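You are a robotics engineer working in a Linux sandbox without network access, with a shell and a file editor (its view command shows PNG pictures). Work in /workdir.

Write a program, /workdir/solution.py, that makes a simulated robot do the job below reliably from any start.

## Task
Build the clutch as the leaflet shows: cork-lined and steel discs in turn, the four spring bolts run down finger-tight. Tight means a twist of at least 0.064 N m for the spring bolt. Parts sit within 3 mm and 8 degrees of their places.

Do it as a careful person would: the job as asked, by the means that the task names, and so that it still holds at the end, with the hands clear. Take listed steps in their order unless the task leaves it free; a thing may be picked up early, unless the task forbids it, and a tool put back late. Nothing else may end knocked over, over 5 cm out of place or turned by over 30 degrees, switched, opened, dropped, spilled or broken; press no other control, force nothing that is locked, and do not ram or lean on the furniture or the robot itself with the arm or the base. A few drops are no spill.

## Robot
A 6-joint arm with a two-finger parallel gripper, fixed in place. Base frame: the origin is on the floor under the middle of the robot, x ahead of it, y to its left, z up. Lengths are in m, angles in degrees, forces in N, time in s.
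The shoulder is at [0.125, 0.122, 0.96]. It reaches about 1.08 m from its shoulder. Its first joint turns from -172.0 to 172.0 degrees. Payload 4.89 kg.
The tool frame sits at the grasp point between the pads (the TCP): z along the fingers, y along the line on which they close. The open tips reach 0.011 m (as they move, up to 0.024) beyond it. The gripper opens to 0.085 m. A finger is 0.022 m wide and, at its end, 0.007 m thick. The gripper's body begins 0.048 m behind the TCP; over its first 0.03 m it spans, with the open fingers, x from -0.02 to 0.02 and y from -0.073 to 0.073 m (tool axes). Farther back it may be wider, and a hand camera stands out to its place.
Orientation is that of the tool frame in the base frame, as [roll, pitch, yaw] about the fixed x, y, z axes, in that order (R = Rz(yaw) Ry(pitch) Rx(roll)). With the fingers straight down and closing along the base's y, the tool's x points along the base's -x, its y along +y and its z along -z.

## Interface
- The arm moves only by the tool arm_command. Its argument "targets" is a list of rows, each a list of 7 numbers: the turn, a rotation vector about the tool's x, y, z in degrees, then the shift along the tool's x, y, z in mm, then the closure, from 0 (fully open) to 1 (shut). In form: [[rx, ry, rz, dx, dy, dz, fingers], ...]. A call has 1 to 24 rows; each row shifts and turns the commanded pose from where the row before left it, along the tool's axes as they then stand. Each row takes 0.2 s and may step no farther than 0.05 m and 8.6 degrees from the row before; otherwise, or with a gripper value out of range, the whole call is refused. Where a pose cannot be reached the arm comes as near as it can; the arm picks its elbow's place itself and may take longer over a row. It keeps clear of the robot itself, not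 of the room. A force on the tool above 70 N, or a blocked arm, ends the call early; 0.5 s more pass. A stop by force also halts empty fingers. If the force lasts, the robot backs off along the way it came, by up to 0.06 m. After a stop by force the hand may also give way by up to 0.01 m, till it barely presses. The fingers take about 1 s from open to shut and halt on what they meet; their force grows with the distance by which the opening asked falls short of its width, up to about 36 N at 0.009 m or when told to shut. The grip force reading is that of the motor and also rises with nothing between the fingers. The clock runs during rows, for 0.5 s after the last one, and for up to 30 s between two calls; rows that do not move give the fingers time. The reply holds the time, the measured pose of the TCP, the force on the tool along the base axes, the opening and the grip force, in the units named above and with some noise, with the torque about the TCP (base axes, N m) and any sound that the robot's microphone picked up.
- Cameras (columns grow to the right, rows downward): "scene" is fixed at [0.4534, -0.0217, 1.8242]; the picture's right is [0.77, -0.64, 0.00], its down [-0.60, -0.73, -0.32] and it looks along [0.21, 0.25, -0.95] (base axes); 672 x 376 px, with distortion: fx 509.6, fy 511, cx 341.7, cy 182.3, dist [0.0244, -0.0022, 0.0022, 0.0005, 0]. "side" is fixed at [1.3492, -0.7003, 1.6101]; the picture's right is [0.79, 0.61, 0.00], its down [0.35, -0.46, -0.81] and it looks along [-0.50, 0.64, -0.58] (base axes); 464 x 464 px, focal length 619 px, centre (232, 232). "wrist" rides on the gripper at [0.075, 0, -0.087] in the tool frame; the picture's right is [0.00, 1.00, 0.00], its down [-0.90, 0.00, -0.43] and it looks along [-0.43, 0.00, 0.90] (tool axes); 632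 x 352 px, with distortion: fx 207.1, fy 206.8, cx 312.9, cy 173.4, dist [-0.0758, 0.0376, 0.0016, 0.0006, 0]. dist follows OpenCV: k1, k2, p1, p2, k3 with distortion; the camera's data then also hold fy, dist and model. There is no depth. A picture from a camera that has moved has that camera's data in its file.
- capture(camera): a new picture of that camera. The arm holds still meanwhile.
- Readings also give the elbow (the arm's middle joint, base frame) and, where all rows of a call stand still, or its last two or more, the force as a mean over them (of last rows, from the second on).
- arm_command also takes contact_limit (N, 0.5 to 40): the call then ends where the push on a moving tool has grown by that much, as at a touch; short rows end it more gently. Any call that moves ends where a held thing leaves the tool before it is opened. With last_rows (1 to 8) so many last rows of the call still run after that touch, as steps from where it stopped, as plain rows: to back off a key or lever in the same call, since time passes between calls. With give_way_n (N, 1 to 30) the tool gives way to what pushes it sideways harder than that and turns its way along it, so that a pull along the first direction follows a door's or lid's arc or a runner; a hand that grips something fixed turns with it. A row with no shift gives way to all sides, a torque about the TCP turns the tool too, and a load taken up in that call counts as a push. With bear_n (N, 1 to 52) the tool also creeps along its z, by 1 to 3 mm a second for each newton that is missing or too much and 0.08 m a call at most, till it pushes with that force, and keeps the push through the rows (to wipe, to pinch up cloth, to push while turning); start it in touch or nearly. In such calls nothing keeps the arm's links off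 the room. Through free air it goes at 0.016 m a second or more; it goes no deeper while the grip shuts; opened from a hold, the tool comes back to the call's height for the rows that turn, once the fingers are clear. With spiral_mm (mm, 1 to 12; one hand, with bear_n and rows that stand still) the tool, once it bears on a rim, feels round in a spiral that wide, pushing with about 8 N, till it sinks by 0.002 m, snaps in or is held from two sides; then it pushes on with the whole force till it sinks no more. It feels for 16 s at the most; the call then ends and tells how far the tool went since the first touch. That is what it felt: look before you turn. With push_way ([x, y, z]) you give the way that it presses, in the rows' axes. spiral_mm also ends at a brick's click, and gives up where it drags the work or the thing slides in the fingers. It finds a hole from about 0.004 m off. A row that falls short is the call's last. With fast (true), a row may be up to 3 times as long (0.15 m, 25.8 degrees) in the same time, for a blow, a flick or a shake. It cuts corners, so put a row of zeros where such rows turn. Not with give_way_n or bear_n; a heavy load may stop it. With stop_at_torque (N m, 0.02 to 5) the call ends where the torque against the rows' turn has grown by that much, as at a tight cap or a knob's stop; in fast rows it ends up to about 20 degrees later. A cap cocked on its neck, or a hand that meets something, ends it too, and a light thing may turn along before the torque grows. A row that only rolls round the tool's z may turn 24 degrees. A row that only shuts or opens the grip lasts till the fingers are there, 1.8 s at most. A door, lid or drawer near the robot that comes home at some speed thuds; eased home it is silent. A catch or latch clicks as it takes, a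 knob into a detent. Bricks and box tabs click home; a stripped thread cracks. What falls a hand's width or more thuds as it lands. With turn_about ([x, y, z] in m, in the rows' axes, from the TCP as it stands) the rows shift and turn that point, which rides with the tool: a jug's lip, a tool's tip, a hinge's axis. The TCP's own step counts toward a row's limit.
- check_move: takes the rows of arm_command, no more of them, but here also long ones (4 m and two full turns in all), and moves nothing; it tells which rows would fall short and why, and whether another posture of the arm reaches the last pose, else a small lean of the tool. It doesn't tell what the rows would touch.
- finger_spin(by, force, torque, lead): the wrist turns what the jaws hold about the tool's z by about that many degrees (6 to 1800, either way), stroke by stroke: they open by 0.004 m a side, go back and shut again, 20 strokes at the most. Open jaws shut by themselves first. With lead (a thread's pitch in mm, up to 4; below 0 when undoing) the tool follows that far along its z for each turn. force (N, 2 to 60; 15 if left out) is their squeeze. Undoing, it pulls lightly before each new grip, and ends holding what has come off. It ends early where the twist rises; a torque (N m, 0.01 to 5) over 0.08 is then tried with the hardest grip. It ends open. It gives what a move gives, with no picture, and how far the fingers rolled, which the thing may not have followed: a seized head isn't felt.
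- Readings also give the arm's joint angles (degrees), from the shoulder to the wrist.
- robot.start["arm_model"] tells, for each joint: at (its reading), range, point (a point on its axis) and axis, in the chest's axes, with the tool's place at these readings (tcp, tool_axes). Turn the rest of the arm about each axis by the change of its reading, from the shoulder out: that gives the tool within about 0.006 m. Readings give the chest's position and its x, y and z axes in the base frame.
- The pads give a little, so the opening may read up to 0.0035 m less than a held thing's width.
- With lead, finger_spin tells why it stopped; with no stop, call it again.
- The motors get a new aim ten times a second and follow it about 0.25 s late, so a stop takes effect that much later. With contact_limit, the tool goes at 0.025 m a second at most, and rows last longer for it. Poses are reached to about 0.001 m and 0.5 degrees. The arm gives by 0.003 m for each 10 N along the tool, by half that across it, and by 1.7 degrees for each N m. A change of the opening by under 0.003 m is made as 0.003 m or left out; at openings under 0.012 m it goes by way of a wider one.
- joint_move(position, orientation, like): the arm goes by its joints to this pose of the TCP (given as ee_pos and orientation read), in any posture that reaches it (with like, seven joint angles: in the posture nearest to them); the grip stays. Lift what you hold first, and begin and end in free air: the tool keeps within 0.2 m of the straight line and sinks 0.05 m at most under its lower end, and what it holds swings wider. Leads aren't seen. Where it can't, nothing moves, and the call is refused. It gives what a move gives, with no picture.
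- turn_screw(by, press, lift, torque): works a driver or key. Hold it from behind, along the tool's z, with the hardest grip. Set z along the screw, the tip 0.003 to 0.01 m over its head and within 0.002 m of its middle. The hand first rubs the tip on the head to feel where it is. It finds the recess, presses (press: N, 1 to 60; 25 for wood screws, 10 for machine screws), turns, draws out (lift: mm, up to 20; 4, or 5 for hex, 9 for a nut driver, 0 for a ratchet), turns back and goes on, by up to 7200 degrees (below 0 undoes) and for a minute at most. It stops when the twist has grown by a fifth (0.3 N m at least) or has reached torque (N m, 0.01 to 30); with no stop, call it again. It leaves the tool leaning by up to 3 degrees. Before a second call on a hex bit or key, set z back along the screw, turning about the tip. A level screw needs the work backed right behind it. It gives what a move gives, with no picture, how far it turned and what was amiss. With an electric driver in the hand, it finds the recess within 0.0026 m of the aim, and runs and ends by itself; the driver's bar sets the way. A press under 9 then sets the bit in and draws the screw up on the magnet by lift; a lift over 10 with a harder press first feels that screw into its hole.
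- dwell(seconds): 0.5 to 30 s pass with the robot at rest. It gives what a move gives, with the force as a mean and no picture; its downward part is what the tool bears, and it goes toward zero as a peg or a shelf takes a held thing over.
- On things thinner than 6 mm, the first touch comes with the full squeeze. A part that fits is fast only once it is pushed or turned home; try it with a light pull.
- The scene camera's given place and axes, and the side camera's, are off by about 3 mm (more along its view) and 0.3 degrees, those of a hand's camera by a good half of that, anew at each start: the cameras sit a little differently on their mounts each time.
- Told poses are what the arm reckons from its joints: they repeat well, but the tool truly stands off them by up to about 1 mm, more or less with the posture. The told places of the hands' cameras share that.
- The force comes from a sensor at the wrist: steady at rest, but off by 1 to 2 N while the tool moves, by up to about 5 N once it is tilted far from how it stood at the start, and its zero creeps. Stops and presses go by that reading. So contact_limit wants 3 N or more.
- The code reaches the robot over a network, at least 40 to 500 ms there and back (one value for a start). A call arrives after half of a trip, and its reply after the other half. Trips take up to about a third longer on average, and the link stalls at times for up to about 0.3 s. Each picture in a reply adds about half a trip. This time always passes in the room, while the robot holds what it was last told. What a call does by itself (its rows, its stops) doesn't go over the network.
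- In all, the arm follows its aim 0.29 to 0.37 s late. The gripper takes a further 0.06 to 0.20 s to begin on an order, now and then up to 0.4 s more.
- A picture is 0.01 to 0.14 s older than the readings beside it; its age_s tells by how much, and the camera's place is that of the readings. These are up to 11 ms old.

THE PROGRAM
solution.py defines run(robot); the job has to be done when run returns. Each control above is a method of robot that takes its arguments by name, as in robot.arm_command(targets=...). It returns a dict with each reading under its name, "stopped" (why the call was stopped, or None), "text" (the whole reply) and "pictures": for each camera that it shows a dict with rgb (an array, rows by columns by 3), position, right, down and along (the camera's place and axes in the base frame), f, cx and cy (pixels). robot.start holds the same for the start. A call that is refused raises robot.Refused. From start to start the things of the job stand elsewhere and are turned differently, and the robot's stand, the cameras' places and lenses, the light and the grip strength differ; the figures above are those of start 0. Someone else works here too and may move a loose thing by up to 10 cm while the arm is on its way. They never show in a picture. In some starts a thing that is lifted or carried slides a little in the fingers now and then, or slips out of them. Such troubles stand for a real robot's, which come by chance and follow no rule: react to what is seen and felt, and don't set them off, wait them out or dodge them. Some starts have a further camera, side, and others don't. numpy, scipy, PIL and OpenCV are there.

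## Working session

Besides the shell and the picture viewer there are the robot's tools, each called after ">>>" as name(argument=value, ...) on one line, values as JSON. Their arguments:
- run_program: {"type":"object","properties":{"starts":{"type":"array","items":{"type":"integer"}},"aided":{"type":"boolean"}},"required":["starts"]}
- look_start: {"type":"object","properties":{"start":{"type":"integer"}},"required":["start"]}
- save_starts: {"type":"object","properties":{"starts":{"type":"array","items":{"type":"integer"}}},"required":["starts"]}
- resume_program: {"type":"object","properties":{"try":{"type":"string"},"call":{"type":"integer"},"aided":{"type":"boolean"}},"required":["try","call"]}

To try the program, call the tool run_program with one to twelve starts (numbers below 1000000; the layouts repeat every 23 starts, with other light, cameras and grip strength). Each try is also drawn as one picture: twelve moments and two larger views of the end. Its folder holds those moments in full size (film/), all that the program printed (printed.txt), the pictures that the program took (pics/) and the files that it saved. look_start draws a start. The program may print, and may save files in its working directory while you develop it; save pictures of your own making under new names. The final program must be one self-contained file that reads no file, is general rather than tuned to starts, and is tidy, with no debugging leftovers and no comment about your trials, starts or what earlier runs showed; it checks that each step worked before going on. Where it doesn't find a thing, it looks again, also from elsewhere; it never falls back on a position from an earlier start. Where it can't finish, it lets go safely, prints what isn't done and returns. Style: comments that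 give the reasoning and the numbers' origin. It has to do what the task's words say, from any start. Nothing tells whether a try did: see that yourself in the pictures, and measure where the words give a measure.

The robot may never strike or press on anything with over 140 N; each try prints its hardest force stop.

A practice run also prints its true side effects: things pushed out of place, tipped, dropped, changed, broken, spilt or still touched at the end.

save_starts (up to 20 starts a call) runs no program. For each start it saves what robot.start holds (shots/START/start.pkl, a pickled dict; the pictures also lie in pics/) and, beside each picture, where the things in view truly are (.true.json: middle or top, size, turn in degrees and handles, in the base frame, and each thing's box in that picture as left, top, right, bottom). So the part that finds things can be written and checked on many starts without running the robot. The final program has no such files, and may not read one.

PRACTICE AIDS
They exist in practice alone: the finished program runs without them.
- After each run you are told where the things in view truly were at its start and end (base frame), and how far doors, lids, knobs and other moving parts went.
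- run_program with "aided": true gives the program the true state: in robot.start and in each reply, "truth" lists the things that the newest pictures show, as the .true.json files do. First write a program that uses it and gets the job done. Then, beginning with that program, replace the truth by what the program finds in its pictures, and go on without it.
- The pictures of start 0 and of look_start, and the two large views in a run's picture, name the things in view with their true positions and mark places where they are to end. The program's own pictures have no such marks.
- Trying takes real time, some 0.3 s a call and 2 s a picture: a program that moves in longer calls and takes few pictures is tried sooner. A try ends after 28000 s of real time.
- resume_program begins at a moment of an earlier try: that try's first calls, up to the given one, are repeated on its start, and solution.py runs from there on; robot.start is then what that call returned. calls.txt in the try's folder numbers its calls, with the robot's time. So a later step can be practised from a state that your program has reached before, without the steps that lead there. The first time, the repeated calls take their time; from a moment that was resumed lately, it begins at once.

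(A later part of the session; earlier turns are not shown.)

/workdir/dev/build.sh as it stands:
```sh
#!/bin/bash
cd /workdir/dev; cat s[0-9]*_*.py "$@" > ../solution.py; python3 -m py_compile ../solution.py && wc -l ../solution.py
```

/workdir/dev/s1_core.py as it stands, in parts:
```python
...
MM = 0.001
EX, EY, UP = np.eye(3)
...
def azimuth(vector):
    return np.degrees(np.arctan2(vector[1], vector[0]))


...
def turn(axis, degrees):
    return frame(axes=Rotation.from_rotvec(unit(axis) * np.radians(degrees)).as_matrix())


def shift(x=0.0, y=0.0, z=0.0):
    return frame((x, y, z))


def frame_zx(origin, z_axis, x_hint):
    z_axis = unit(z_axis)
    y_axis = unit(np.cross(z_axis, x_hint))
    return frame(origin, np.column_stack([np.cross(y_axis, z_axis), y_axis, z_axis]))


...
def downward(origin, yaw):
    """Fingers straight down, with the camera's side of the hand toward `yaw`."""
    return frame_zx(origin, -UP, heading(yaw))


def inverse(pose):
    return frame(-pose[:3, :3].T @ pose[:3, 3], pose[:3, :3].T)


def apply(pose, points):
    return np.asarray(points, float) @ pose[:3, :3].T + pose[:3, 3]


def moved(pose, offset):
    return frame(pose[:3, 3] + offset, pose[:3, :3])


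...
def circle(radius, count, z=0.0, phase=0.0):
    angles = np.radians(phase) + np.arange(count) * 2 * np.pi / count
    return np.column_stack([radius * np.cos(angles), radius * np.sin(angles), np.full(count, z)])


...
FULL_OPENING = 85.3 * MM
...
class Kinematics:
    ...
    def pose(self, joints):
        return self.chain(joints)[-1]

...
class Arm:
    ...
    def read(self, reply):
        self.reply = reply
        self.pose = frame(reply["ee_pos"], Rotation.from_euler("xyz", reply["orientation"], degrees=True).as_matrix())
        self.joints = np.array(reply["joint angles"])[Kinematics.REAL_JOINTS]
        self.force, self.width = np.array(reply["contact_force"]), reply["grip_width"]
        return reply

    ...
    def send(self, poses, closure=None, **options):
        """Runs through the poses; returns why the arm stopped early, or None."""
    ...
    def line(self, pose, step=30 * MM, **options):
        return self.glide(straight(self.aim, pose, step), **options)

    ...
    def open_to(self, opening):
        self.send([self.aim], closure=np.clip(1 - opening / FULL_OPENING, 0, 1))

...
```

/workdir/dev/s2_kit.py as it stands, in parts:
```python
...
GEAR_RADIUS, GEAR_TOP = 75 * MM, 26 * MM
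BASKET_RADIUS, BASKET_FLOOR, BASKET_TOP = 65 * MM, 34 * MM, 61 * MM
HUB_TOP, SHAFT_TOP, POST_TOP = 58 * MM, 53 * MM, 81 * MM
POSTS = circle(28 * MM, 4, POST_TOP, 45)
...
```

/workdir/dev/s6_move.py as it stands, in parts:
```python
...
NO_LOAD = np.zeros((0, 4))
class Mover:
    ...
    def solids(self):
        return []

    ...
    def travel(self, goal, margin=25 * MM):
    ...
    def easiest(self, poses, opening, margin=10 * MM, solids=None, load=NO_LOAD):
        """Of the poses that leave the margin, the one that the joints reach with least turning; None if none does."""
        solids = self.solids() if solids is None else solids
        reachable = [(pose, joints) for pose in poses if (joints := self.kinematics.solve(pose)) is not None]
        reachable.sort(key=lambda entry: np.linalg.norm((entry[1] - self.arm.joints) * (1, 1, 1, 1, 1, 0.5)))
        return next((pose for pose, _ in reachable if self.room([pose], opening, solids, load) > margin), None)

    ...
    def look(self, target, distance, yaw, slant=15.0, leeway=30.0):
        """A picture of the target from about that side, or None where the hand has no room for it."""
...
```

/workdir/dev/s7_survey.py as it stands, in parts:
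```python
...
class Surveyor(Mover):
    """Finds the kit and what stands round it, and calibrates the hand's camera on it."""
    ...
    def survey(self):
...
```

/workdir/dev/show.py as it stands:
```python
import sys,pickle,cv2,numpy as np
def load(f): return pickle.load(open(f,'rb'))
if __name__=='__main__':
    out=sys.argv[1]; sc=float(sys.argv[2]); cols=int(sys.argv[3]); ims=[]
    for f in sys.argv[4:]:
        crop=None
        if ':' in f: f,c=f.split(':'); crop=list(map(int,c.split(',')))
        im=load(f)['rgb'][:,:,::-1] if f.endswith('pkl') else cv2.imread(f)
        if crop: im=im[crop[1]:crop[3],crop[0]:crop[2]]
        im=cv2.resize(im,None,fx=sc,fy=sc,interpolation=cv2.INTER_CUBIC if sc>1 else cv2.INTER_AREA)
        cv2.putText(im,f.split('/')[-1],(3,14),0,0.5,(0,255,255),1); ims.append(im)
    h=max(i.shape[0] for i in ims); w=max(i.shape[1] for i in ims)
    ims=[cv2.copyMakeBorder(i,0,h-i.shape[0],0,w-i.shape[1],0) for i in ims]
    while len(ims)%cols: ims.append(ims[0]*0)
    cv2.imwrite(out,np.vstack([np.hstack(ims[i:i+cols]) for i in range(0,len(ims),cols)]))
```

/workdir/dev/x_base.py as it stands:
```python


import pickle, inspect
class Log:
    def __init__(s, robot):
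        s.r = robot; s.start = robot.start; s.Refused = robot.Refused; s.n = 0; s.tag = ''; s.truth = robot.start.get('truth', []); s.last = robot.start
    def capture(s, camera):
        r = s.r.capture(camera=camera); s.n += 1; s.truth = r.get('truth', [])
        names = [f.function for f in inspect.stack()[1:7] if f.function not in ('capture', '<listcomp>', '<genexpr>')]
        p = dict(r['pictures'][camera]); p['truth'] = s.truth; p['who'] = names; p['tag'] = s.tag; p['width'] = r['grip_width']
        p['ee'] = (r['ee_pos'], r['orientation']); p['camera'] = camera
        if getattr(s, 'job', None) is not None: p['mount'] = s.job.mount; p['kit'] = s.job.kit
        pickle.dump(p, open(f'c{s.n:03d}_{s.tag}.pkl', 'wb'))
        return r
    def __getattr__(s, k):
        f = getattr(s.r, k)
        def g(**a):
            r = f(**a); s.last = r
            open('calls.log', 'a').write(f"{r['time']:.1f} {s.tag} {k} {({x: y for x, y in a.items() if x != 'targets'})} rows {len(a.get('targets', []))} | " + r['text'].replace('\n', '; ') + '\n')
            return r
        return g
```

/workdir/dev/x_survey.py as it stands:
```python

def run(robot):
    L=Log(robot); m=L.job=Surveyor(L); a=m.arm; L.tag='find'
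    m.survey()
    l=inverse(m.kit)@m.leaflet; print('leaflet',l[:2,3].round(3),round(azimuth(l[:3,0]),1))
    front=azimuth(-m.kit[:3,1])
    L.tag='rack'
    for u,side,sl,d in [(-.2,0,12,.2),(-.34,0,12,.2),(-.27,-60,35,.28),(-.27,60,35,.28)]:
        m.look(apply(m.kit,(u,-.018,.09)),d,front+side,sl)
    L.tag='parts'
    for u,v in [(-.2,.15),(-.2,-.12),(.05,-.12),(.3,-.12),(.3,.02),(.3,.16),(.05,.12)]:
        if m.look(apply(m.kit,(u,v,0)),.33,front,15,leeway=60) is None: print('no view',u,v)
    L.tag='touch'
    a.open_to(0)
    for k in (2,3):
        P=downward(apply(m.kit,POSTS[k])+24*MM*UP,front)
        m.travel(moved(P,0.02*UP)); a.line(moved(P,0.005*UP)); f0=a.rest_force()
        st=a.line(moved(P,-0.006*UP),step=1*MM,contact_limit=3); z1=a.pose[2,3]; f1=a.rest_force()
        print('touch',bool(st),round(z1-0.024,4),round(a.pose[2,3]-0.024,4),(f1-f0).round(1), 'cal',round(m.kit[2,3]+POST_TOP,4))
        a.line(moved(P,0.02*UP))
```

>>> run_program(starts=[0,16], aided=true)

```text
start 0: the program crashed; ended at 2 s after 3 calls; force stops 0; side effects: none; picture: runs/008_start0/film.png
truly, at the start (base frame, m): cork-lined disc middle [0.392, 0.463, 0.819], turned 45.0 degrees; steel disc middle [0.499, 0.357, 0.818], turned 135.0 degrees; cork-lined disc middle [0.414, 0.442, 0.819], turned 45.0 degrees; steel disc middle [0.52, 0.336, 0.818], turned 135.0 degrees; cork-lined disc middle [0.435, 0.421, 0.819], turned 45.0 degrees; steel disc middle [0.541, 0.315, 0.818], turned 135.0 degrees; cork-lined disc middle [0.456, 0.4, 0.819], turned 45.0 degrees; steel disc middle [0.562, 0.294, 0.818], turned -45.0 degrees; cork-lined disc middle [0.477, 0.378, 0.819], turned 45.0 degrees; push piece middle [0.927, -0.165, 0.765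], turned 24.0 degrees; release bearing middle [0.869, -0.216, 0.754], turned 91.0 degrees; pressure plate middle [0.851, 0.079, 0.76], turned -44.0 degrees; clutch spring middle [0.921, 0.137, 0.763], turned 102.0 degrees; clutch spring middle [0.887, -0.118, 0.763], turned -145.0 degrees; clutch spring middle [0.518, 0.161, 0.763], turned 2.0 degrees; clutch spring middle [0.983, -0.128, 0.763], turned -7.0 degrees
truly, at the end (base frame, m): cork-lined disc middle [0.392, 0.463, 0.819], turned 45.0 degrees; steel disc middle [0.499, 0.357, 0.818], turned 135.0 degrees; cork-lined disc middle [0.414, 0.442, 0.819], turned 45.0 degrees; steel disc middle [0.52, 0.336, 0.818], turned 135.0 degrees; cork-lined disc middle [0.435, 0.421, 0.819], turned 45.0 degrees; steel disc middle [0.541, 0.315, 0.818], turned 135.0 degrees; cork-lined disc middle [0.456, 0.4, 0.819], turned 45.0 degrees; steel disc middle [0.562, 0.294, 0.818], turned -45.0 degrees; cork-lined disc middle [0.477, 0.378, 0.819], turned 45.0 degrees; push piece middle [0.927, -0.165, 0.765], turned 24.0 degrees; release bearing middle [0.869, -0.216, 0.754], turned 91.0 degrees; pressure plate middle [0.851, 0.079, 0.76], turned -44.0 degrees; clutch spring middle [0.921, 0.137, 0.763], turned 102.0 degrees; clutch spring middle [0.887, -0.118, 0.763], turned -145.0 degrees; clutch spring middle [0.518, 0.161, 0.763], turned 2.0 degrees; clutch spring middle [0.983, -0.128, 0.763], turned -7.0 degrees
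Traceback (most recent call last):
  File "solution.py", line 726, in run
    m.survey()
    ~~~~~~~~^^
  File "solution.py", line 679, in survey
    views = self.find_kit()
  File "solution.py", line 667, in find_kit
    views = [self.capture(camera) for camera in self.robot.start["pictures"]]
             ~~~~~~~~~~~~^^^^^^^^
  File "solution.py", line 612, in capture
    picture = self.robot.capture(camera=camera)["pictures"][camera]
              ~~~~~~~~~~~~~~~~~~^^^^^^^^^^^^^^^
  File "solution.py", line 711, in capture
    p = dict(r['pictures'][camera]); p['truth'] = s.truth; p['who'] = names; p['tag'] = s.tag; p['width'] = r['grip_width']
                                                                                                            ~^^^^^^^^^^^^^^
KeyError: 'grip_width'

start 16: the program crashed; ended at 2 s after 3 calls; force stops 0; side effects: none; picture: runs/008_start16/film.png
truly, at the start (base frame, m): cork-lined disc middle [0.357, 0.499, 0.819], turned 45.0 degrees; steel disc middle [0.463, 0.392, 0.818], turned 135.0 degrees; cork-lined disc middle [0.378, 0.477, 0.819], turned 45.0 degrees; steel disc middle [0.484, 0.371, 0.818], turned 135.0 degrees; cork-lined disc middle [0.4, 0.456, 0.819], turned 45.0 degrees; steel disc middle [0.506, 0.35, 0.818], turned 135.0 degrees; cork-lined disc middle [0.421, 0.435, 0.819], turned 45.0 degrees; steel disc middle [0.527, 0.329, 0.818], turned -45.0 degrees; cork-lined disc middle [0.442, 0.414, 0.819], turned 45.0 degrees; push piece middle [1.068, 0.096, 0.765], turned -125.0 degrees; release bearing middle [0.772, 0.308, 0.754], turned 119.0 degrees; pressure plate middle [0.845, 0.123, 0.76], turned 35.0 degrees; clutch spring middle [0.849, -0.175, 0.763], turned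 -102.0 degrees; clutch spring middle [0.918, -0.105, 0.763], turned -46.0 degrees; clutch spring middle [0.479, 0.223, 0.763], turned -134.0 degrees; clutch spring middle [0.993, 0.116, 0.763], turned -48.0 degrees
truly, at the end (base frame, m): cork-lined disc middle [0.357, 0.499, 0.819], turned 45.0 degrees; steel disc middle [0.463, 0.392, 0.818], turned 135.0 degrees; cork-lined disc middle [0.378, 0.477, 0.819], turned 45.0 degrees; steel disc middle [0.484, 0.371, 0.818], turned 135.0 degrees; cork-lined disc middle [0.4, 0.456, 0.819], turned 45.0 degrees; steel disc middle [0.506, 0.35, 0.818], turned 135.0 degrees; cork-lined disc middle [0.421, 0.435, 0.819], turned 45.0 degrees; steel disc middle [0.527, 0.329, 0.818], turned -45.0 degrees; cork-lined disc middle [0.442, 0.414, 0.819], turned 45.0 degrees; push piece middle [1.068, 0.096, 0.765], turned -125.0 degrees; release bearing middle [0.772, 0.308, 0.754], turned 119.0 degrees; pressure plate middle [0.845, 0.123, 0.76], turned 35.0 degrees; clutch spring middle [0.849, -0.175, 0.763], turned -102.0 degrees; clutch spring middle [0.918, -0.105, 0.763], turned -46.0 degrees; clutch spring middle [0.479, 0.223, 0.763], turned -134.0 degrees; clutch spring middle [0.993, 0.116, 0.763], turned -48.0 degrees
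Traceback (most recent call last):
  File "solution.py", line 726, in run
    m.survey()
    ~~~~~~~~^^
  File "solution.py", line 679, in survey
    views = self.find_kit()
  File "solution.py", line 667, in find_kit
    views = [self.capture(camera) for camera in self.robot.start["pictures"]]
             ~~~~~~~~~~~~^^^^^^^^
  File "solution.py", line 612, in capture
    picture = self.robot.capture(camera=camera)["pictures"][camera]
              ~~~~~~~~~~~~~~~~~~^^^^^^^^^^^^^^^
  File "solution.py", line 711, in capture
    p = dict(r['pictures'][camera]); p['truth'] = s.truth; p['who'] = names; p['tag'] = s.tag; p['width'] = r['grip_width']
                                                                                                            ~^^^^^^^^^^^^^^
KeyError: 'grip_width'
```

```bash
cd /workdir/dev; sed -i "s/p\['width'\] = r\['grip_width'\]/p['width'] = s.last['grip_width']/; s/(r\['ee_pos'\], r\['orientation'\])/(s.last['ee_pos'], s.last['orientation'])/" x_base.py; ./build.sh x_base.py x_survey.py
```

```text
742 ../solution.py
```

>>> run_program(starts=[16], aided=true)

```text
start 16: the program ran to its end; ended at 98 s after 63 calls; force stops 0; side effects: none; picture: runs/009_start16/film.png
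truly, at the start (base frame, m): cork-lined disc middle [0.357, 0.499, 0.819], turned 45.0 degrees; steel disc middle [0.463, 0.392, 0.818], turned 135.0 degrees; cork-lined disc middle [0.378, 0.477, 0.819], turned 45.0 degrees; steel disc middle [0.484, 0.371, 0.818], turned 135.0 degrees; cork-lined disc middle [0.4, 0.456, 0.819], turned 45.0 degrees; steel disc middle [0.506, 0.35, 0.818], turned 135.0 degrees; cork-lined disc middle [0.421, 0.435, 0.819], turned 45.0 degrees; steel disc middle [0.527, 0.329, 0.818], turned -45.0 degrees; cork-lined disc middle [0.442, 0.414, 0.819], turned 45.0 degrees; push piece middle [1.068, 0.096, 0.765], turned -125.0 degrees; release bearing middle [0.772, 0.308, 0.754], turned 119.0 degrees; pressure plate middle [0.845, 0.123, 0.76], turned 35.0 degrees; clutch spring middle [0.849, -0.175, 0.763], turned -102.0 degrees; clutch spring middle [0.918, -0.105, 0.763], turned -46.0 degrees; clutch spring middle [0.479, 0.223, 0.763], turned -134.0 degrees; clutch spring middle [0.993, 0.116, 0.763], turned -48.0 degrees
truly, at the end (base frame, m): cork-lined disc middle [0.357, 0.499, 0.819], turned 45.0 degrees; steel disc middle [0.463, 0.392, 0.818], turned 135.0 degrees; cork-lined disc middle [0.378, 0.477, 0.819], turned 45.0 degrees; steel disc middle [0.484, 0.371, 0.818], turned 135.0 degrees; cork-lined disc middle [0.4, 0.456, 0.819], turned 45.0 degrees; steel disc middle [0.506, 0.35, 0.818], turned 135.0 degrees; cork-lined disc middle [0.421, 0.435, 0.819], turned 45.0 degrees; steel disc middle [0.527, 0.329, 0.818], turned -45.0 degrees; cork-lined disc middle [0.442, 0.414, 0.819], turned 45.0 degrees; push piece middle [1.068, 0.096, 0.765], turned -125.0 degrees; release bearing middle [0.772, 0.308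, 0.754], turned 119.0 degrees; pressure plate middle [0.845, 0.123, 0.76], turned 35.0 degrees; clutch spring middle [0.849, -0.175, 0.763], turned -102.0 degrees; clutch spring middle [0.918, -0.105, 0.763], turned -46.0 degrees; clutch spring middle [0.479, 0.223, 0.763], turned -134.0 degrees; clutch spring middle [0.993, 0.116, 0.763], turned -48.0 degrees
cal 8 0.151 [-0.3  0.7  1.9 -5.4  2.3  0.7] [0.6464 0.236  0.7516] -44.65
leaflet [-0.002  0.187] 4.7
no view 0.3 0.16
touch True 0.8333 0.8333 [ 0.5 -0.2 -0.1] cal 0.8326
touch True 0.8332 0.8332 [0.  0.2 0.2] cal 0.8326
```

```bash
cd /workdir; R=$(ls -d runs/009*); python3 dev/show.py v/a.png 0.5 5 $(ls $R/c*.pkl)
```

```text
(no output)
```

View /workdir/v/a.png

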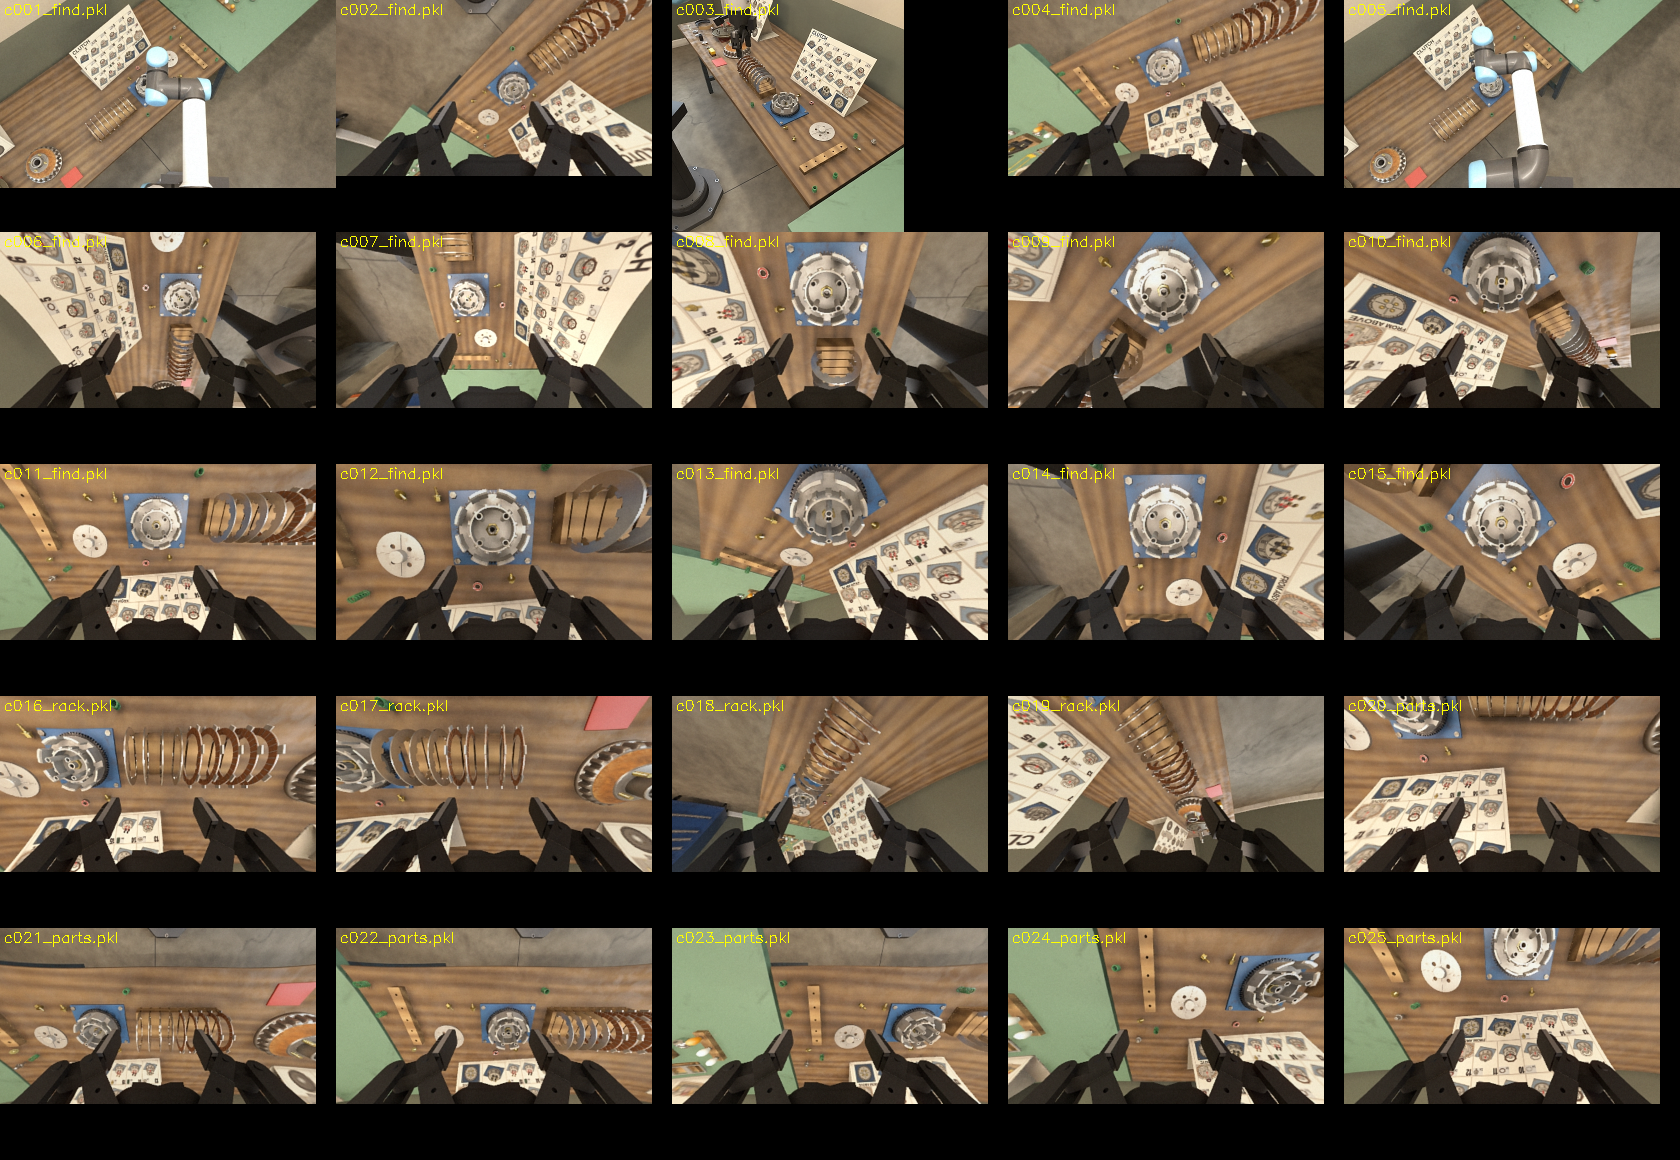

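```bash
cd /workdir/dev; sed -i 's/58 \* MM, 53 \* MM, 81 \* MM/59 * MM, 54.5 * MM, 82.5 * MM/; s/65 \* MM, 34 \* MM, 61 \* MM/65 * MM, 35 * MM, 62 * MM/' s2_kit.py; cat > x_disc.py <<'E'

def disc_pose(kit,az,tilt,h,fwd,flip):
    D=kit@turn(UP,az)@shift(fwd,0,h)@turn(EY,tilt)
    return D@frame_zx((-0.069,0,0),EX,EY*flip)
def top(L,m,cork):
    t=[t for t in L.truth if t['name'].startswith('cork' if cork else 'steel') and t['tilt']<60]
    if not t: return None
    t=max(t,key=lambda t:t['centre'][2]); return t
def fmt(t,m):
    return None if t is None else ((apply(inverse(m.kit),t['centre'])*1000).round(1).tolist(),t['tilt'],t['yaw'])
def run(robot):
    L=Log(robot); m=L.job=Surveyor(L); a=m.arm; L.tag='find'
    m.survey(); kit=m.kit; front=azimuth(-kit[:3,1])
    first=True
    for i in range(9):
        cork=i%2==0; k=-(i//2) if cork else 4-i//2
        c=apply(kit,(-.271+k*.03,-.018,0.069 if cork else 0.068))
        G=downward(c+0.069*UP,front); L.tag=f'pick{i}'
        a.open_to(16*MM)
        m.travel(moved(G,0.04*UP)); a.line(G,step=10*MM)
        a.open_to(0); w=a.width
        a.line(moved(G,0.04*UP),step=10*MM); a.line(moved(G,0.15*UP))
        m.load=np.array([(x,0,0.069+y,0.008) for x,y,_ in circle(0.056,24)])
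        m.capture()
        azs=np.arange(22.5,360,45) if cork else np.arange(0,360,30)
        C={az*f:disc_pose(kit,az,15,64*MM,1*MM,f) for az in azs if az for f in (1,-1)}
        P=m.easiest(list(C.values()),0.003,10*MM,m.solids()[4:])
        az=abs([k for k in C if C[k] is P][0])
        m.travel(moved(P,0.05*UP)); L.tag=f'put{i}'
        a.line(moved(P,0.016*UP)); m.capture(); held=top(L,m,cork)
        if first: print(held); first=False
        st=a.line(P,step=1.5*MM,contact_limit=4)
        print(i,'az',az,'held',fmt(held,m),'stop',bool(st),((a.pose[:3,3]-P[:3,3])*1000).round(1))
        m.load=NO_LOAD
        a.send([moved(a.aim,1*MM*UP),moved(a.aim,2*MM*UP)],closure=1-13/85.3)
        a.line(a.aim@shift(z=-0.021),step=3*MM)
        a.line(moved(a.aim@shift(z=-0.02),0.04*UP))
        a.open_to(FULL_OPENING)
        for n in range(3):
            L.tag=f'res{i}_{n}'
            m.look(apply(kit,(0,0,.055)),0.16,front,0); t=top(L,m,cork)
            want=36.5+2.5*i
            print('   ',n,fmt(t,m),'want',want)
            if t is None: return
            if t['tilt']<2 and abs(t['centre'][2]*1000-750-want)<3: break
            m.look(apply(kit,(0,0,.055)),0.17,front+90,25)
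            back=-apply(kit@turn(UP,az),(1,0,0))+kit[:3,3]
            Q=m.easiest([downward(kit[:3,3]+back*5*MM+(HUB_TOP+11*MM)*UP,azimuth(back)+s) for s in (90,-90)],FULL_OPENING,-1,m.solids()[4:])
            m.travel(moved(Q,0.04*UP)); a.line(moved(Q,0.015*UP))
            st=a.line(moved(Q,-0.003*UP),step=1.5*MM,contact_limit=8)
            print('    press',bool(st),((a.pose[:3,3]-Q[:3,3])*1000).round(1),a.force)
            a.line(moved(Q,0.04*UP))
        else: return
E
./build.sh x_base.py x_disc.py
```

```text
775 ../solution.py
```

>>> run_program(starts=[0], aided=true)

```text
start 0: the program ran to its end; ended at 87 s after 47 calls; force stops 0; side effects: none; picture: runs/010_start0/film.png
truly, at the start (base frame, m): cork-lined disc middle [0.392, 0.463, 0.819], turned 45.0 degrees; steel disc middle [0.499, 0.357, 0.818], turned 135.0 degrees; cork-lined disc middle [0.414, 0.442, 0.819], turned 45.0 degrees; steel disc middle [0.52, 0.336, 0.818], turned 135.0 degrees; cork-lined disc middle [0.435, 0.421, 0.819], turned 45.0 degrees; steel disc middle [0.541, 0.315, 0.818], turned 135.0 degrees; cork-lined disc middle [0.456, 0.4, 0.819], turned 45.0 degrees; steel disc middle [0.562, 0.294, 0.818], turned -45.0 degrees; cork-lined disc middle [0.477, 0.378, 0.819], turned 45.0 degrees; push piece middle [0.927, -0.165, 0.765], turned 24.0 degrees; release bearing middle [0.869, -0.216, 0.754], turned 91.0 degrees; pressure plate middle [0.851, 0.079, 0.76], turned -44.0 degrees; clutch spring middle [0.921, 0.137, 0.763], turned 102.0 degrees; clutch spring middle [0.887, -0.118, 0.763], turned -145.0 degrees; clutch spring middle [0.518, 0.161, 0.763], turned 2.0 degrees; clutch spring middle [0.983, -0.128, 0.763], turned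 -7.0 degrees
truly, at the end (base frame, m): cork-lined disc middle [0.392, 0.463, 0.819], turned 45.0 degrees; steel disc middle [0.499, 0.357, 0.818], turned 135.0 degrees; cork-lined disc middle [0.414, 0.442, 0.819], turned 45.0 degrees; steel disc middle [0.52, 0.336, 0.818], turned 135.0 degrees; cork-lined disc middle [0.435, 0.421, 0.819], turned 45.0 degrees; steel disc middle [0.541, 0.315, 0.818], turned 135.0 degrees; cork-lined disc middle [0.456, 0.4, 0.819], turned 45.0 degrees; steel disc middle [0.562, 0.294, 0.818], turned -45.0 degrees; cork-lined disc middle [0.682, 0.203, 0.807], turned 89.0 degrees; push piece middle [0.927, -0.165, 0.765], turned 24.0 degrees; release bearing middle [0.869, -0.216, 0.754], turned 91.0 degrees; pressure plate middle [0.851, 0.079, 0.76], turned -44.0 degrees; clutch spring middle [0.921, 0.137, 0.763], turned 102.0 degrees; clutch spring middle [0.887, -0.118, 0.763], turned -145.0 degrees; clutch spring middle [0.518, 0.161, 0.763], turned 2.0 degrees; clutch spring middle [0.983, -0.128, 0.763], turned -7.0 degrees
cal 8 0.144 [-0.2  1.1 -1.7 -3.   5.8 -1.3] [0.6819 0.2009 0.7501] -44.91
None
0 az 157.5 held None stop True [0.9 0.5 0.8]
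    0 None want 36.5
```

```bash
cd /workdir; R=$(ls -d runs/010*); python3 dev/show.py v/a.png 1.2 2 $(ls $R/c*.pkl | tail -3); python3 -c "
import pickle,glob
for f in sorted(glob.glob('$R/c*.pkl'))[-2:]:
    p=pickle.load(open(f,'rb')); print(p['truth'][:2], len(p['truth']))
"; tail -8 $R/calls.log | cut -c1-420
```

```text
[{'name': 'cork-lined disc', 'centre': [0.392, 0.463, 0.819], 'size': [0.128, 0.128, 0.003], 'yaw': 45.0, 'tilt': 90, 'foot_top_z': [0.735, 0.902]}, {'name': 'steel disc', 'centre': [0.499, 0.357, 0.818], 'size': [0.116, 0.116, 0.002], 'yaw': 135.0, 'tilt': 90, 'foot_top_z': [0.76, 0.876]}] 16
[{'name': 'cork-lined disc', 'centre': [0.392, 0.463, 0.819], 'size': [0.128, 0.128, 0.003], 'yaw': 45.0, 'tilt': 90, 'foot_top_z': [0.735, 0.902]}, {'name': 'steel disc', 'centre': [0.499, 0.357, 0.818], 'size': [0.116, 0.116, 0.002], 'yaw': 135.0, 'tilt': 90, 'foot_top_z': [0.76, 0.876]}] 16
70.9 pick0 arm_command {} rows 21 | time: 70.9; ee_pos: [0.7074, 0.1408, 0.8812]; orientation: [105.0, -0.1, -157.1]; contact_force: [-1.4, -0.6, -0.6]; wrist_torque: [-0.02, -0.1, -0.2]; grip_width: 0.0032; grip_force: 31.4; joint angles: [-16.2, 53.4, 0.0, 63.5, 50.0, 41.4, -72.2]; elbow: [0.3901, -0.0881, 1.2139]; joints allow a turn about the tool's z of: [240.0, -100.0]; chest position: [-0.0001, -0.0001, 0.96];
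72.0 put0 arm_command {} rows 2 | time: 72.0; ee_pos: [0.7073, 0.1405, 0.8475]; orientation: [105.1, -0.1, -157.6]; contact_force: [-1.3, -0.7, -0.5]; wrist_torque: [-0.03, -0.09, -0.2]; grip_width: 0.0032; grip_force: 31.6; joint angles: [-16.3, 55.5, 0.0, 64.8, 53.7, 41.1, -71.9]; elbow: [0.398, -0.0921, 1.2011]; joints allow a turn about the tool's z of: [240.0, -100.0]; chest position: [-0.0001, -0.0001, 0.96]; c
75.3 put0 arm_command {'contact_limit': 4} rows 11 | time: 75.3; ee_pos: [0.708, 0.1407, 0.8327]; orientation: [105.1, -0.1, -157.6]; contact_force: [-1.3, -0.1, -1.2]; wrist_torque: [0.01, -0.09, -0.23]; grip_width: 0.0032; grip_force: 32.0; joint angles: [-16.2, 56.7, 0.0, 65.0, 55.1, 41.1, -71.8]; elbow: [0.4031, -0.0931, 1.193]; joints allow a turn about the tool's z of: [240.0, -100.0]; chest position: [-0.0001,
76.4 put0 arm_command {} rows 2 | time: 76.4; ee_pos: [0.7078, 0.141, 0.8348]; orientation: [105.1, -0.1, -157.6]; contact_force: [-1.5, -0.5, -1.5]; wrist_torque: [0.09, -0.05, -0.23]; grip_width: 0.0127; grip_force: 0.4; joint angles: [-16.2, 56.5, 0.0, 65.0, 54.9, 41.1, -71.8]; elbow: [0.402, -0.092, 1.1949]; joints allow a turn about the tool's z of: [240.0, -100.0]; chest position: [-0.0001, -0.0001, 0.96]; ches
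78.5 put0 arm_command {} rows 7 | time: 78.5; ee_pos: [0.7153, 0.1226, 0.8405]; orientation: [105.1, -0.1, -157.6]; contact_force: [-1.7, 0.0, -0.6]; wrist_torque: [0.02, -0.07, -0.22]; grip_width: 0.0127; grip_force: 0.0; joint angles: [-17.4, 57.4, 0.0, 62.1, 52.4, 42.2, -72.6]; elbow: [0.4039, -0.101, 1.1889]; joints allow a turn about the tool's z of: [240.0, -100.0]; chest position: [-0.0001, -0.0001, 0.96]; che
79.6 put0 arm_command {} rows 2 | time: 79.6; ee_pos: [0.7223, 0.104, 0.886]; orientation: [105.2, -0.1, -157.7]; contact_force: [-1.6, -0.4, -1.4]; wrist_torque: [0.14, -0.02, -0.24]; grip_width: 0.0127; grip_force: 0.1; joint angles: [-18.6, 55.6, 0.0, 58.2, 46.3, 43.3, -73.1]; elbow: [0.394, -0.105, 1.2]; joints allow a turn about the tool's z of: [240.0, -100.0]; chest position: [-0.0001, -0.0001, 0.96]; chest ax
81.5 put0 arm_command {} rows 1 | time: 81.5; ee_pos: [0.7223, 0.1042, 0.8858]; orientation: [105.2, -0.1, -157.6]; contact_force: [-1.7, -0.6, -1.4]; mean force: [-1.63, -0.5, -1.41]; wrist_torque: [0.15, -0.01, -0.26]; grip_width: 0.0853; grip_force: 0.1; joint angles: [-18.6, 55.7, 0.0, 58.1, 46.2, 43.3, -73.2]; elbow: [0.3951, -0.105, 1.1999]; joints allow a turn about the tool's z of: [240.0, -100.0]; chest posi
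86.4 res0_0 arm_command {} rows 20 | time: 86.4; ee_pos: [0.7188, 0.2383, 0.8637]; orientation: [180.0, -13.5, -134.6]; contact_force: [0.3, 0.2, 0.3]; wrist_torque: [0.0, 0.05, 0.01]; grip_width: 0.0853; grip_force: 0.1; joint angles: [11.5, 41.8, 0.0, 72.0, 102.5, 97.5, -33.2]; elbow: [0.336, 0.063, 1.277]; joints allow a turn about the tool's z of: [200.0, -140.0]; chest position: [-0.0001, -0.0001, 0.96]; chest a
```

View /workdir/v/a.png

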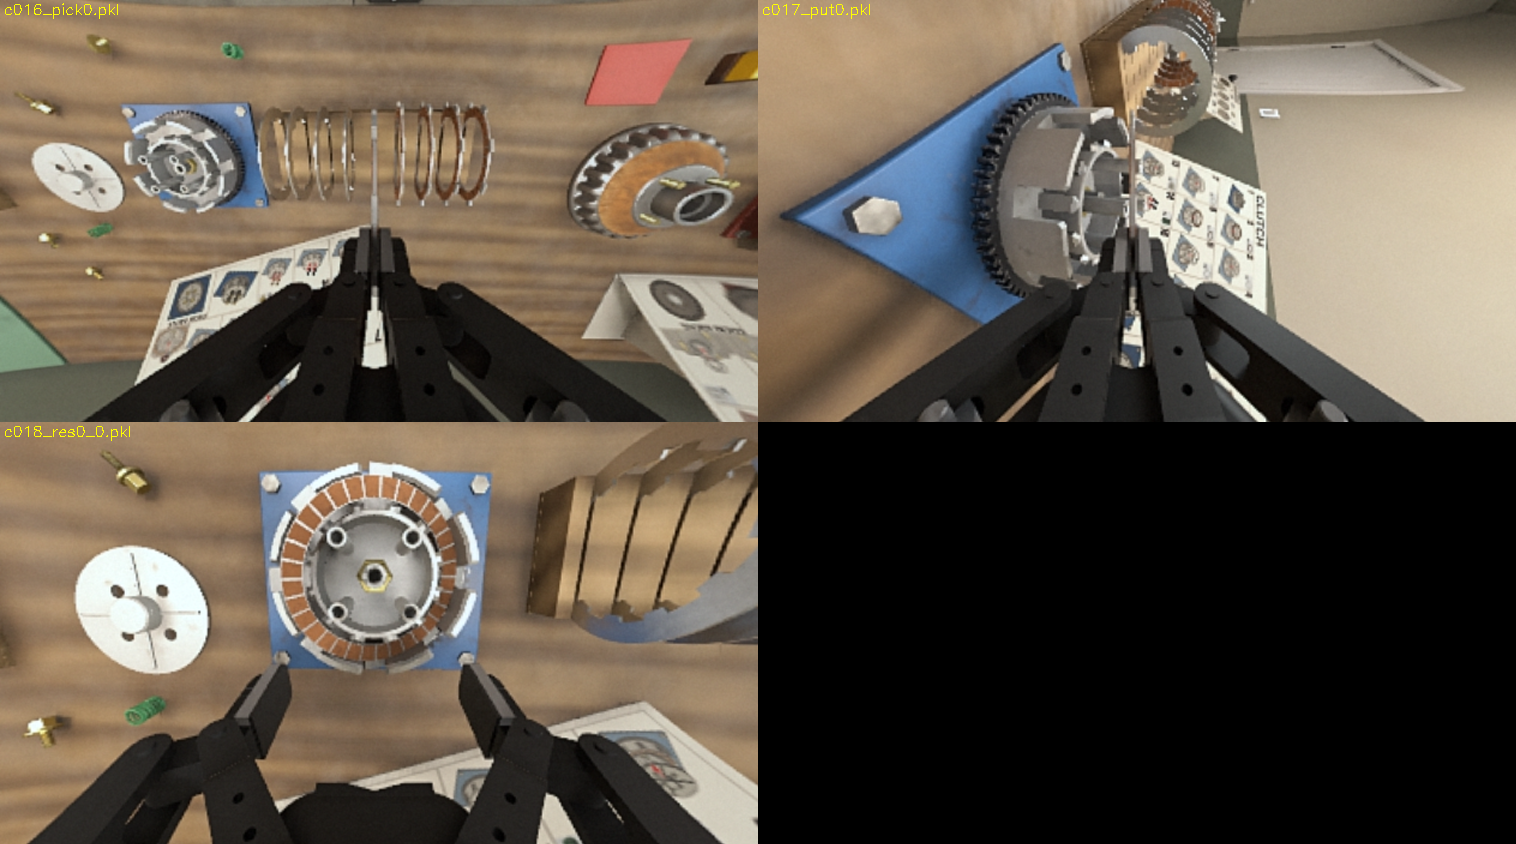

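```bash
cd /workdir; R=$(ls -d runs/010*); python3 -c "
import pickle,glob
for f in sorted(glob.glob('$R/c*.pkl'))[-2:]:
    p=pickle.load(open(f,'rb')); print([t for t in p['truth'] if 'disc' in t['name'] and t['tilt']!=90])
"; cd dev; python3 - <<'E'
s=open('x_base.py').read()
s=s.replace("s.truth = r.get('truth', [])\n","s.truth = [dict(t, tilt=min(t['tilt'], 180 - t['tilt']), flipped=t['tilt'] > 90) for t in r.get('truth', [])]\n")
open('x_base.py','w').write(s)
E
./build.sh x_base.py x_disc.py
```

```text
[{'name': 'cork-lined disc', 'centre': [0.681, 0.202, 0.829], 'size': [0.128, 0.128, 0.003], 'yaw': 89.0, 'tilt': 165, 'foot_top_z': [0.805, 0.853]}]
[{'name': 'cork-lined disc', 'centre': [0.682, 0.203, 0.807], 'size': [0.128, 0.128, 0.003], 'yaw': 89.0, 'tilt': 160, 'foot_top_z': [0.777, 0.837]}]
775 ../solution.py
```

>>> run_program(starts=[0], aided=true)

```text
start 0: the program ran to its end; ended at 178 s after 95 calls; force stops 0; side effects: none; picture: runs/011_start0/film.png
truly, at the start (base frame, m): cork-lined disc middle [0.392, 0.463, 0.819], turned 45.0 degrees; steel disc middle [0.499, 0.357, 0.818], turned 135.0 degrees; cork-lined disc middle [0.414, 0.442, 0.819], turned 45.0 degrees; steel disc middle [0.52, 0.336, 0.818], turned 135.0 degrees; cork-lined disc middle [0.435, 0.421, 0.819], turned 45.0 degrees; steel disc middle [0.541, 0.315, 0.818], turned 135.0 degrees; cork-lined disc middle [0.456, 0.4, 0.819], turned 45.0 degrees; steel disc middle [0.562, 0.294, 0.818], turned -45.0 degrees; cork-lined disc middle [0.477, 0.378, 0.819], turned 45.0 degrees; push piece middle [0.927, -0.165, 0.765], turned 24.0 degrees; release bearing middle [0.869, -0.216, 0.754], turned 91.0 degrees; pressure plate middle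 [0.851, 0.079, 0.76], turned -44.0 degrees; clutch spring middle [0.921, 0.137, 0.763], turned 102.0 degrees; clutch spring middle [0.887, -0.118, 0.763], turned -145.0 degrees; clutch spring middle [0.518, 0.161, 0.763], turned 2.0 degrees; clutch spring middle [0.983, -0.128, 0.763], turned -7.0 degrees
truly, at the end (base frame, m): cork-lined disc middle [0.392, 0.463, 0.819], turned 45.0 degrees; steel disc middle [0.499, 0.357, 0.818], turned 135.0 degrees; cork-lined disc middle [0.414, 0.442, 0.819], turned 45.0 degrees; steel disc middle [0.52, 0.336, 0.818], turned 135.0 degrees; cork-lined disc middle [0.435, 0.421, 0.819], turned 45.0 degrees; steel disc middle [0.541, 0.315, 0.818], turned 135.0 degrees; cork-lined disc middle [0.456, 0.4, 0.819], turned 45.0 degrees; steel disc middle [0.683, 0.202, 0.8], turned 104.0 degrees; cork-lined disc middle [0.682, 0.202, 0.786], turned 90.0 degrees; push piece middle [0.927, -0.165, 0.765], turned 24.0 degrees; release bearing middle [0.869, -0.216, 0.754], turned 91.0 degrees; pressure plate middle [0.851, 0.079, 0.76], turned -44.0 degrees; clutch spring middle [0.921, 0.137, 0.763], turned 102.0 degrees; clutch spring middle [0.887, -0.118, 0.763], turned -145.0 degrees; clutch spring middle [0.518, 0.161, 0.763], turned 2.0 degrees; clutch spring middle [0.983, -0.128, 0.763], turned -7.0 degrees
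cal 8 0.129 [ 0.1  1.  -1.8 -3.2  3.4  1.4] [0.6819 0.2009 0.7499] -45.14
{'name': 'cork-lined disc', 'centre': [0.679, 0.201, 0.829], 'size': [0.128, 0.128, 0.003], 'yaw': 89.0, 'tilt': 15, 'foot_top_z': [0.805, 0.852], 'flipped': True}
0 az 157.5 held ([-2.1, -2.0, 79.1], 15, 89.0) stop True [ 0.  -0.4  6.9]
    0 ([-1.4, 1.6, 57.1], 18, 89.0) want 36.5
    press False [ 0.   0.4 -1.1] [-1.7  0.5  5.9]
    1 ([-0.7, 0.9, 36.1], 0, 90.0) want 36.5
1 az 150 held ([-2.1, -0.5, 80.1], 15, 105.0) stop True [0.6 0.1 4. ]
    0 ([-0.7, 0.9, 50.1], 11, 105.0) want 39.0
    press False [ 0.3  0.2 -0.9] [-1.6  0.2  6.1]
    1 ([-0.0, 1.6, 50.1], 11, 104.0) want 39.0
    press False [ 0.   1.1 -0.9] [-1.1  0.   4.1]
    2 ([-0.0, 1.6, 50.1], 11, 104.0) want 39.0
    press False [-0.1  1.  -1.1] [-1.  -0.4  4.2]
```

```bash
cd /workdir; R=$(ls -d runs/011*); python3 dev/show.py v/a.png 2.6 3 $(for f in $R/c*res*.pkl; do echo $f:205,20,425,220; done | head -6); grep -n "put1\|res1_0" $R/calls.log | cut -c1-260 | tail -12
```

```text
44:117.9 put1 arm_command {} rows 2 | time: 117.9; ee_pos: [0.6989, 0.1382, 0.8482]; orientation: [105.0, -0.1, -165.2]; contact_force: [-1.3, -0.3, -1.4]; wrist_torque: [0.0, -0.08, -0.19]; grip_width: 0.002; grip_force: 30.9; joint angles: [-18.2, 50.7, 0.0,
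45:120.9 put1 arm_command {'contact_limit': 4} rows 11 | time: 120.9; ee_pos: [0.6993, 0.1375, 0.8358]; orientation: [104.7, 0.0, -165.3]; contact_force: [-1.0, -0.4, -0.6]; wrist_torque: [0.07, -0.07, -0.22]; grip_width: 0.002; grip_force: 30.2; joint angles:
46:122.6 put1 arm_command {} rows 2 | time: 122.6; ee_pos: [0.6991, 0.1377, 0.838]; orientation: [104.7, 0.0, -164.8]; contact_force: [-1.4, -1.0, -1.4]; wrist_torque: [0.11, -0.07, -0.24]; grip_width: 0.0127; grip_force: 0.3; joint angles: [-18.1, 51.9, 0.0, 
47:124.7 put1 arm_command {} rows 7 | time: 124.7; ee_pos: [0.7044, 0.1186, 0.8437]; orientation: [104.7, 0.0, -164.8]; contact_force: [-1.0, -0.2, -1.0]; wrist_torque: [0.07, -0.05, -0.16]; grip_width: 0.0127; grip_force: 0.0; joint angles: [-19.5, 52.5, 0.0,
48:125.8 put1 arm_command {} rows 2 | time: 125.8; ee_pos: [0.709, 0.0994, 0.8889]; orientation: [104.9, 0.0, -164.9]; contact_force: [-1.4, -0.6, -1.3]; wrist_torque: [0.14, -0.05, -0.21]; grip_width: 0.0127; grip_force: 0.0; joint angles: [-20.8, 49.9, 0.0, 
49:127.7 put1 arm_command {} rows 1 | time: 127.7; ee_pos: [0.709, 0.0995, 0.8886]; orientation: [104.9, 0.0, -164.9]; contact_force: [-1.3, -0.6, -1.4]; mean force: [-1.4, -0.41, -1.36]; wrist_torque: [0.16, -0.04, -0.21]; grip_width: 0.0853; grip_force: 0.0;
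50:132.5 res1_0 arm_command {} rows 20 | time: 132.5; ee_pos: [0.7194, 0.2377, 0.8624]; orientation: [180.0, -13.9, -135.0]; contact_force: [0.4, 0.0, 0.1]; wrist_torque: [0.02, 0.07, 0.0]; grip_width: 0.0853; grip_force: 0.1; joint angles: [11.5, 42.1, 0.0, 7
51:136.4 res1_0 arm_command {} rows 15 | time: 136.4; ee_pos: [0.6685, 0.215, 0.8884]; orientation: [-180.0, 11.3, -45.3]; contact_force: [0.3, 0.1, -0.3]; wrist_torque: [0.0, 0.04, 0.01]; grip_width: 0.0853; grip_force: 0.0; joint angles: [4.2, 29.8, 0.0, 89.
52:141.1 res1_0 arm_command {} rows 19 | time: 141.1; ee_pos: [0.6834, 0.1958, 0.8599]; orientation: [179.9, 0.1, -165.0]; contact_force: [-0.9, 0.4, 0.1]; wrist_torque: [-0.06, -0.11, 0.01]; grip_width: 0.0853; grip_force: 0.0; joint angles: [5.6, 30.7, 0.0, 
53:142.0 res1_0 arm_command {} rows 1 | time: 142.0; ee_pos: [0.6833, 0.1959, 0.8348]; orientation: [179.8, 0.1, -164.9]; contact_force: [-0.4, 0.2, -0.3]; wrist_torque: [-0.01, -0.05, 0.02]; grip_width: 0.0853; grip_force: 0.0; joint angles: [5.6, 32.7, 0.0, 
54:145.2 res1_0 arm_command {'contact_limit': 8} rows 12 | time: 145.2; ee_pos: [0.6835, 0.1962, 0.819]; orientation: [179.7, 0.2, -164.9]; contact_force: [-1.6, 0.2, 6.1]; wrist_torque: [0.1, 0.07, 0.06]; grip_width: 0.0855; grip_force: 0.3; joint angles: [5.
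55:146.2 res1_0 arm_command {} rows 2 | time: 146.2; ee_pos: [0.6831, 0.1961, 0.8583]; orientation: [-179.7, 0.1, -165.4]; contact_force: [-0.4, 0.1, -0.5]; wrist_torque: [-0.01, -0.05, 0.01]; grip_width: 0.0853; grip_force: 0.1; joint angles: [5.8, 30.8, 0.0,
```

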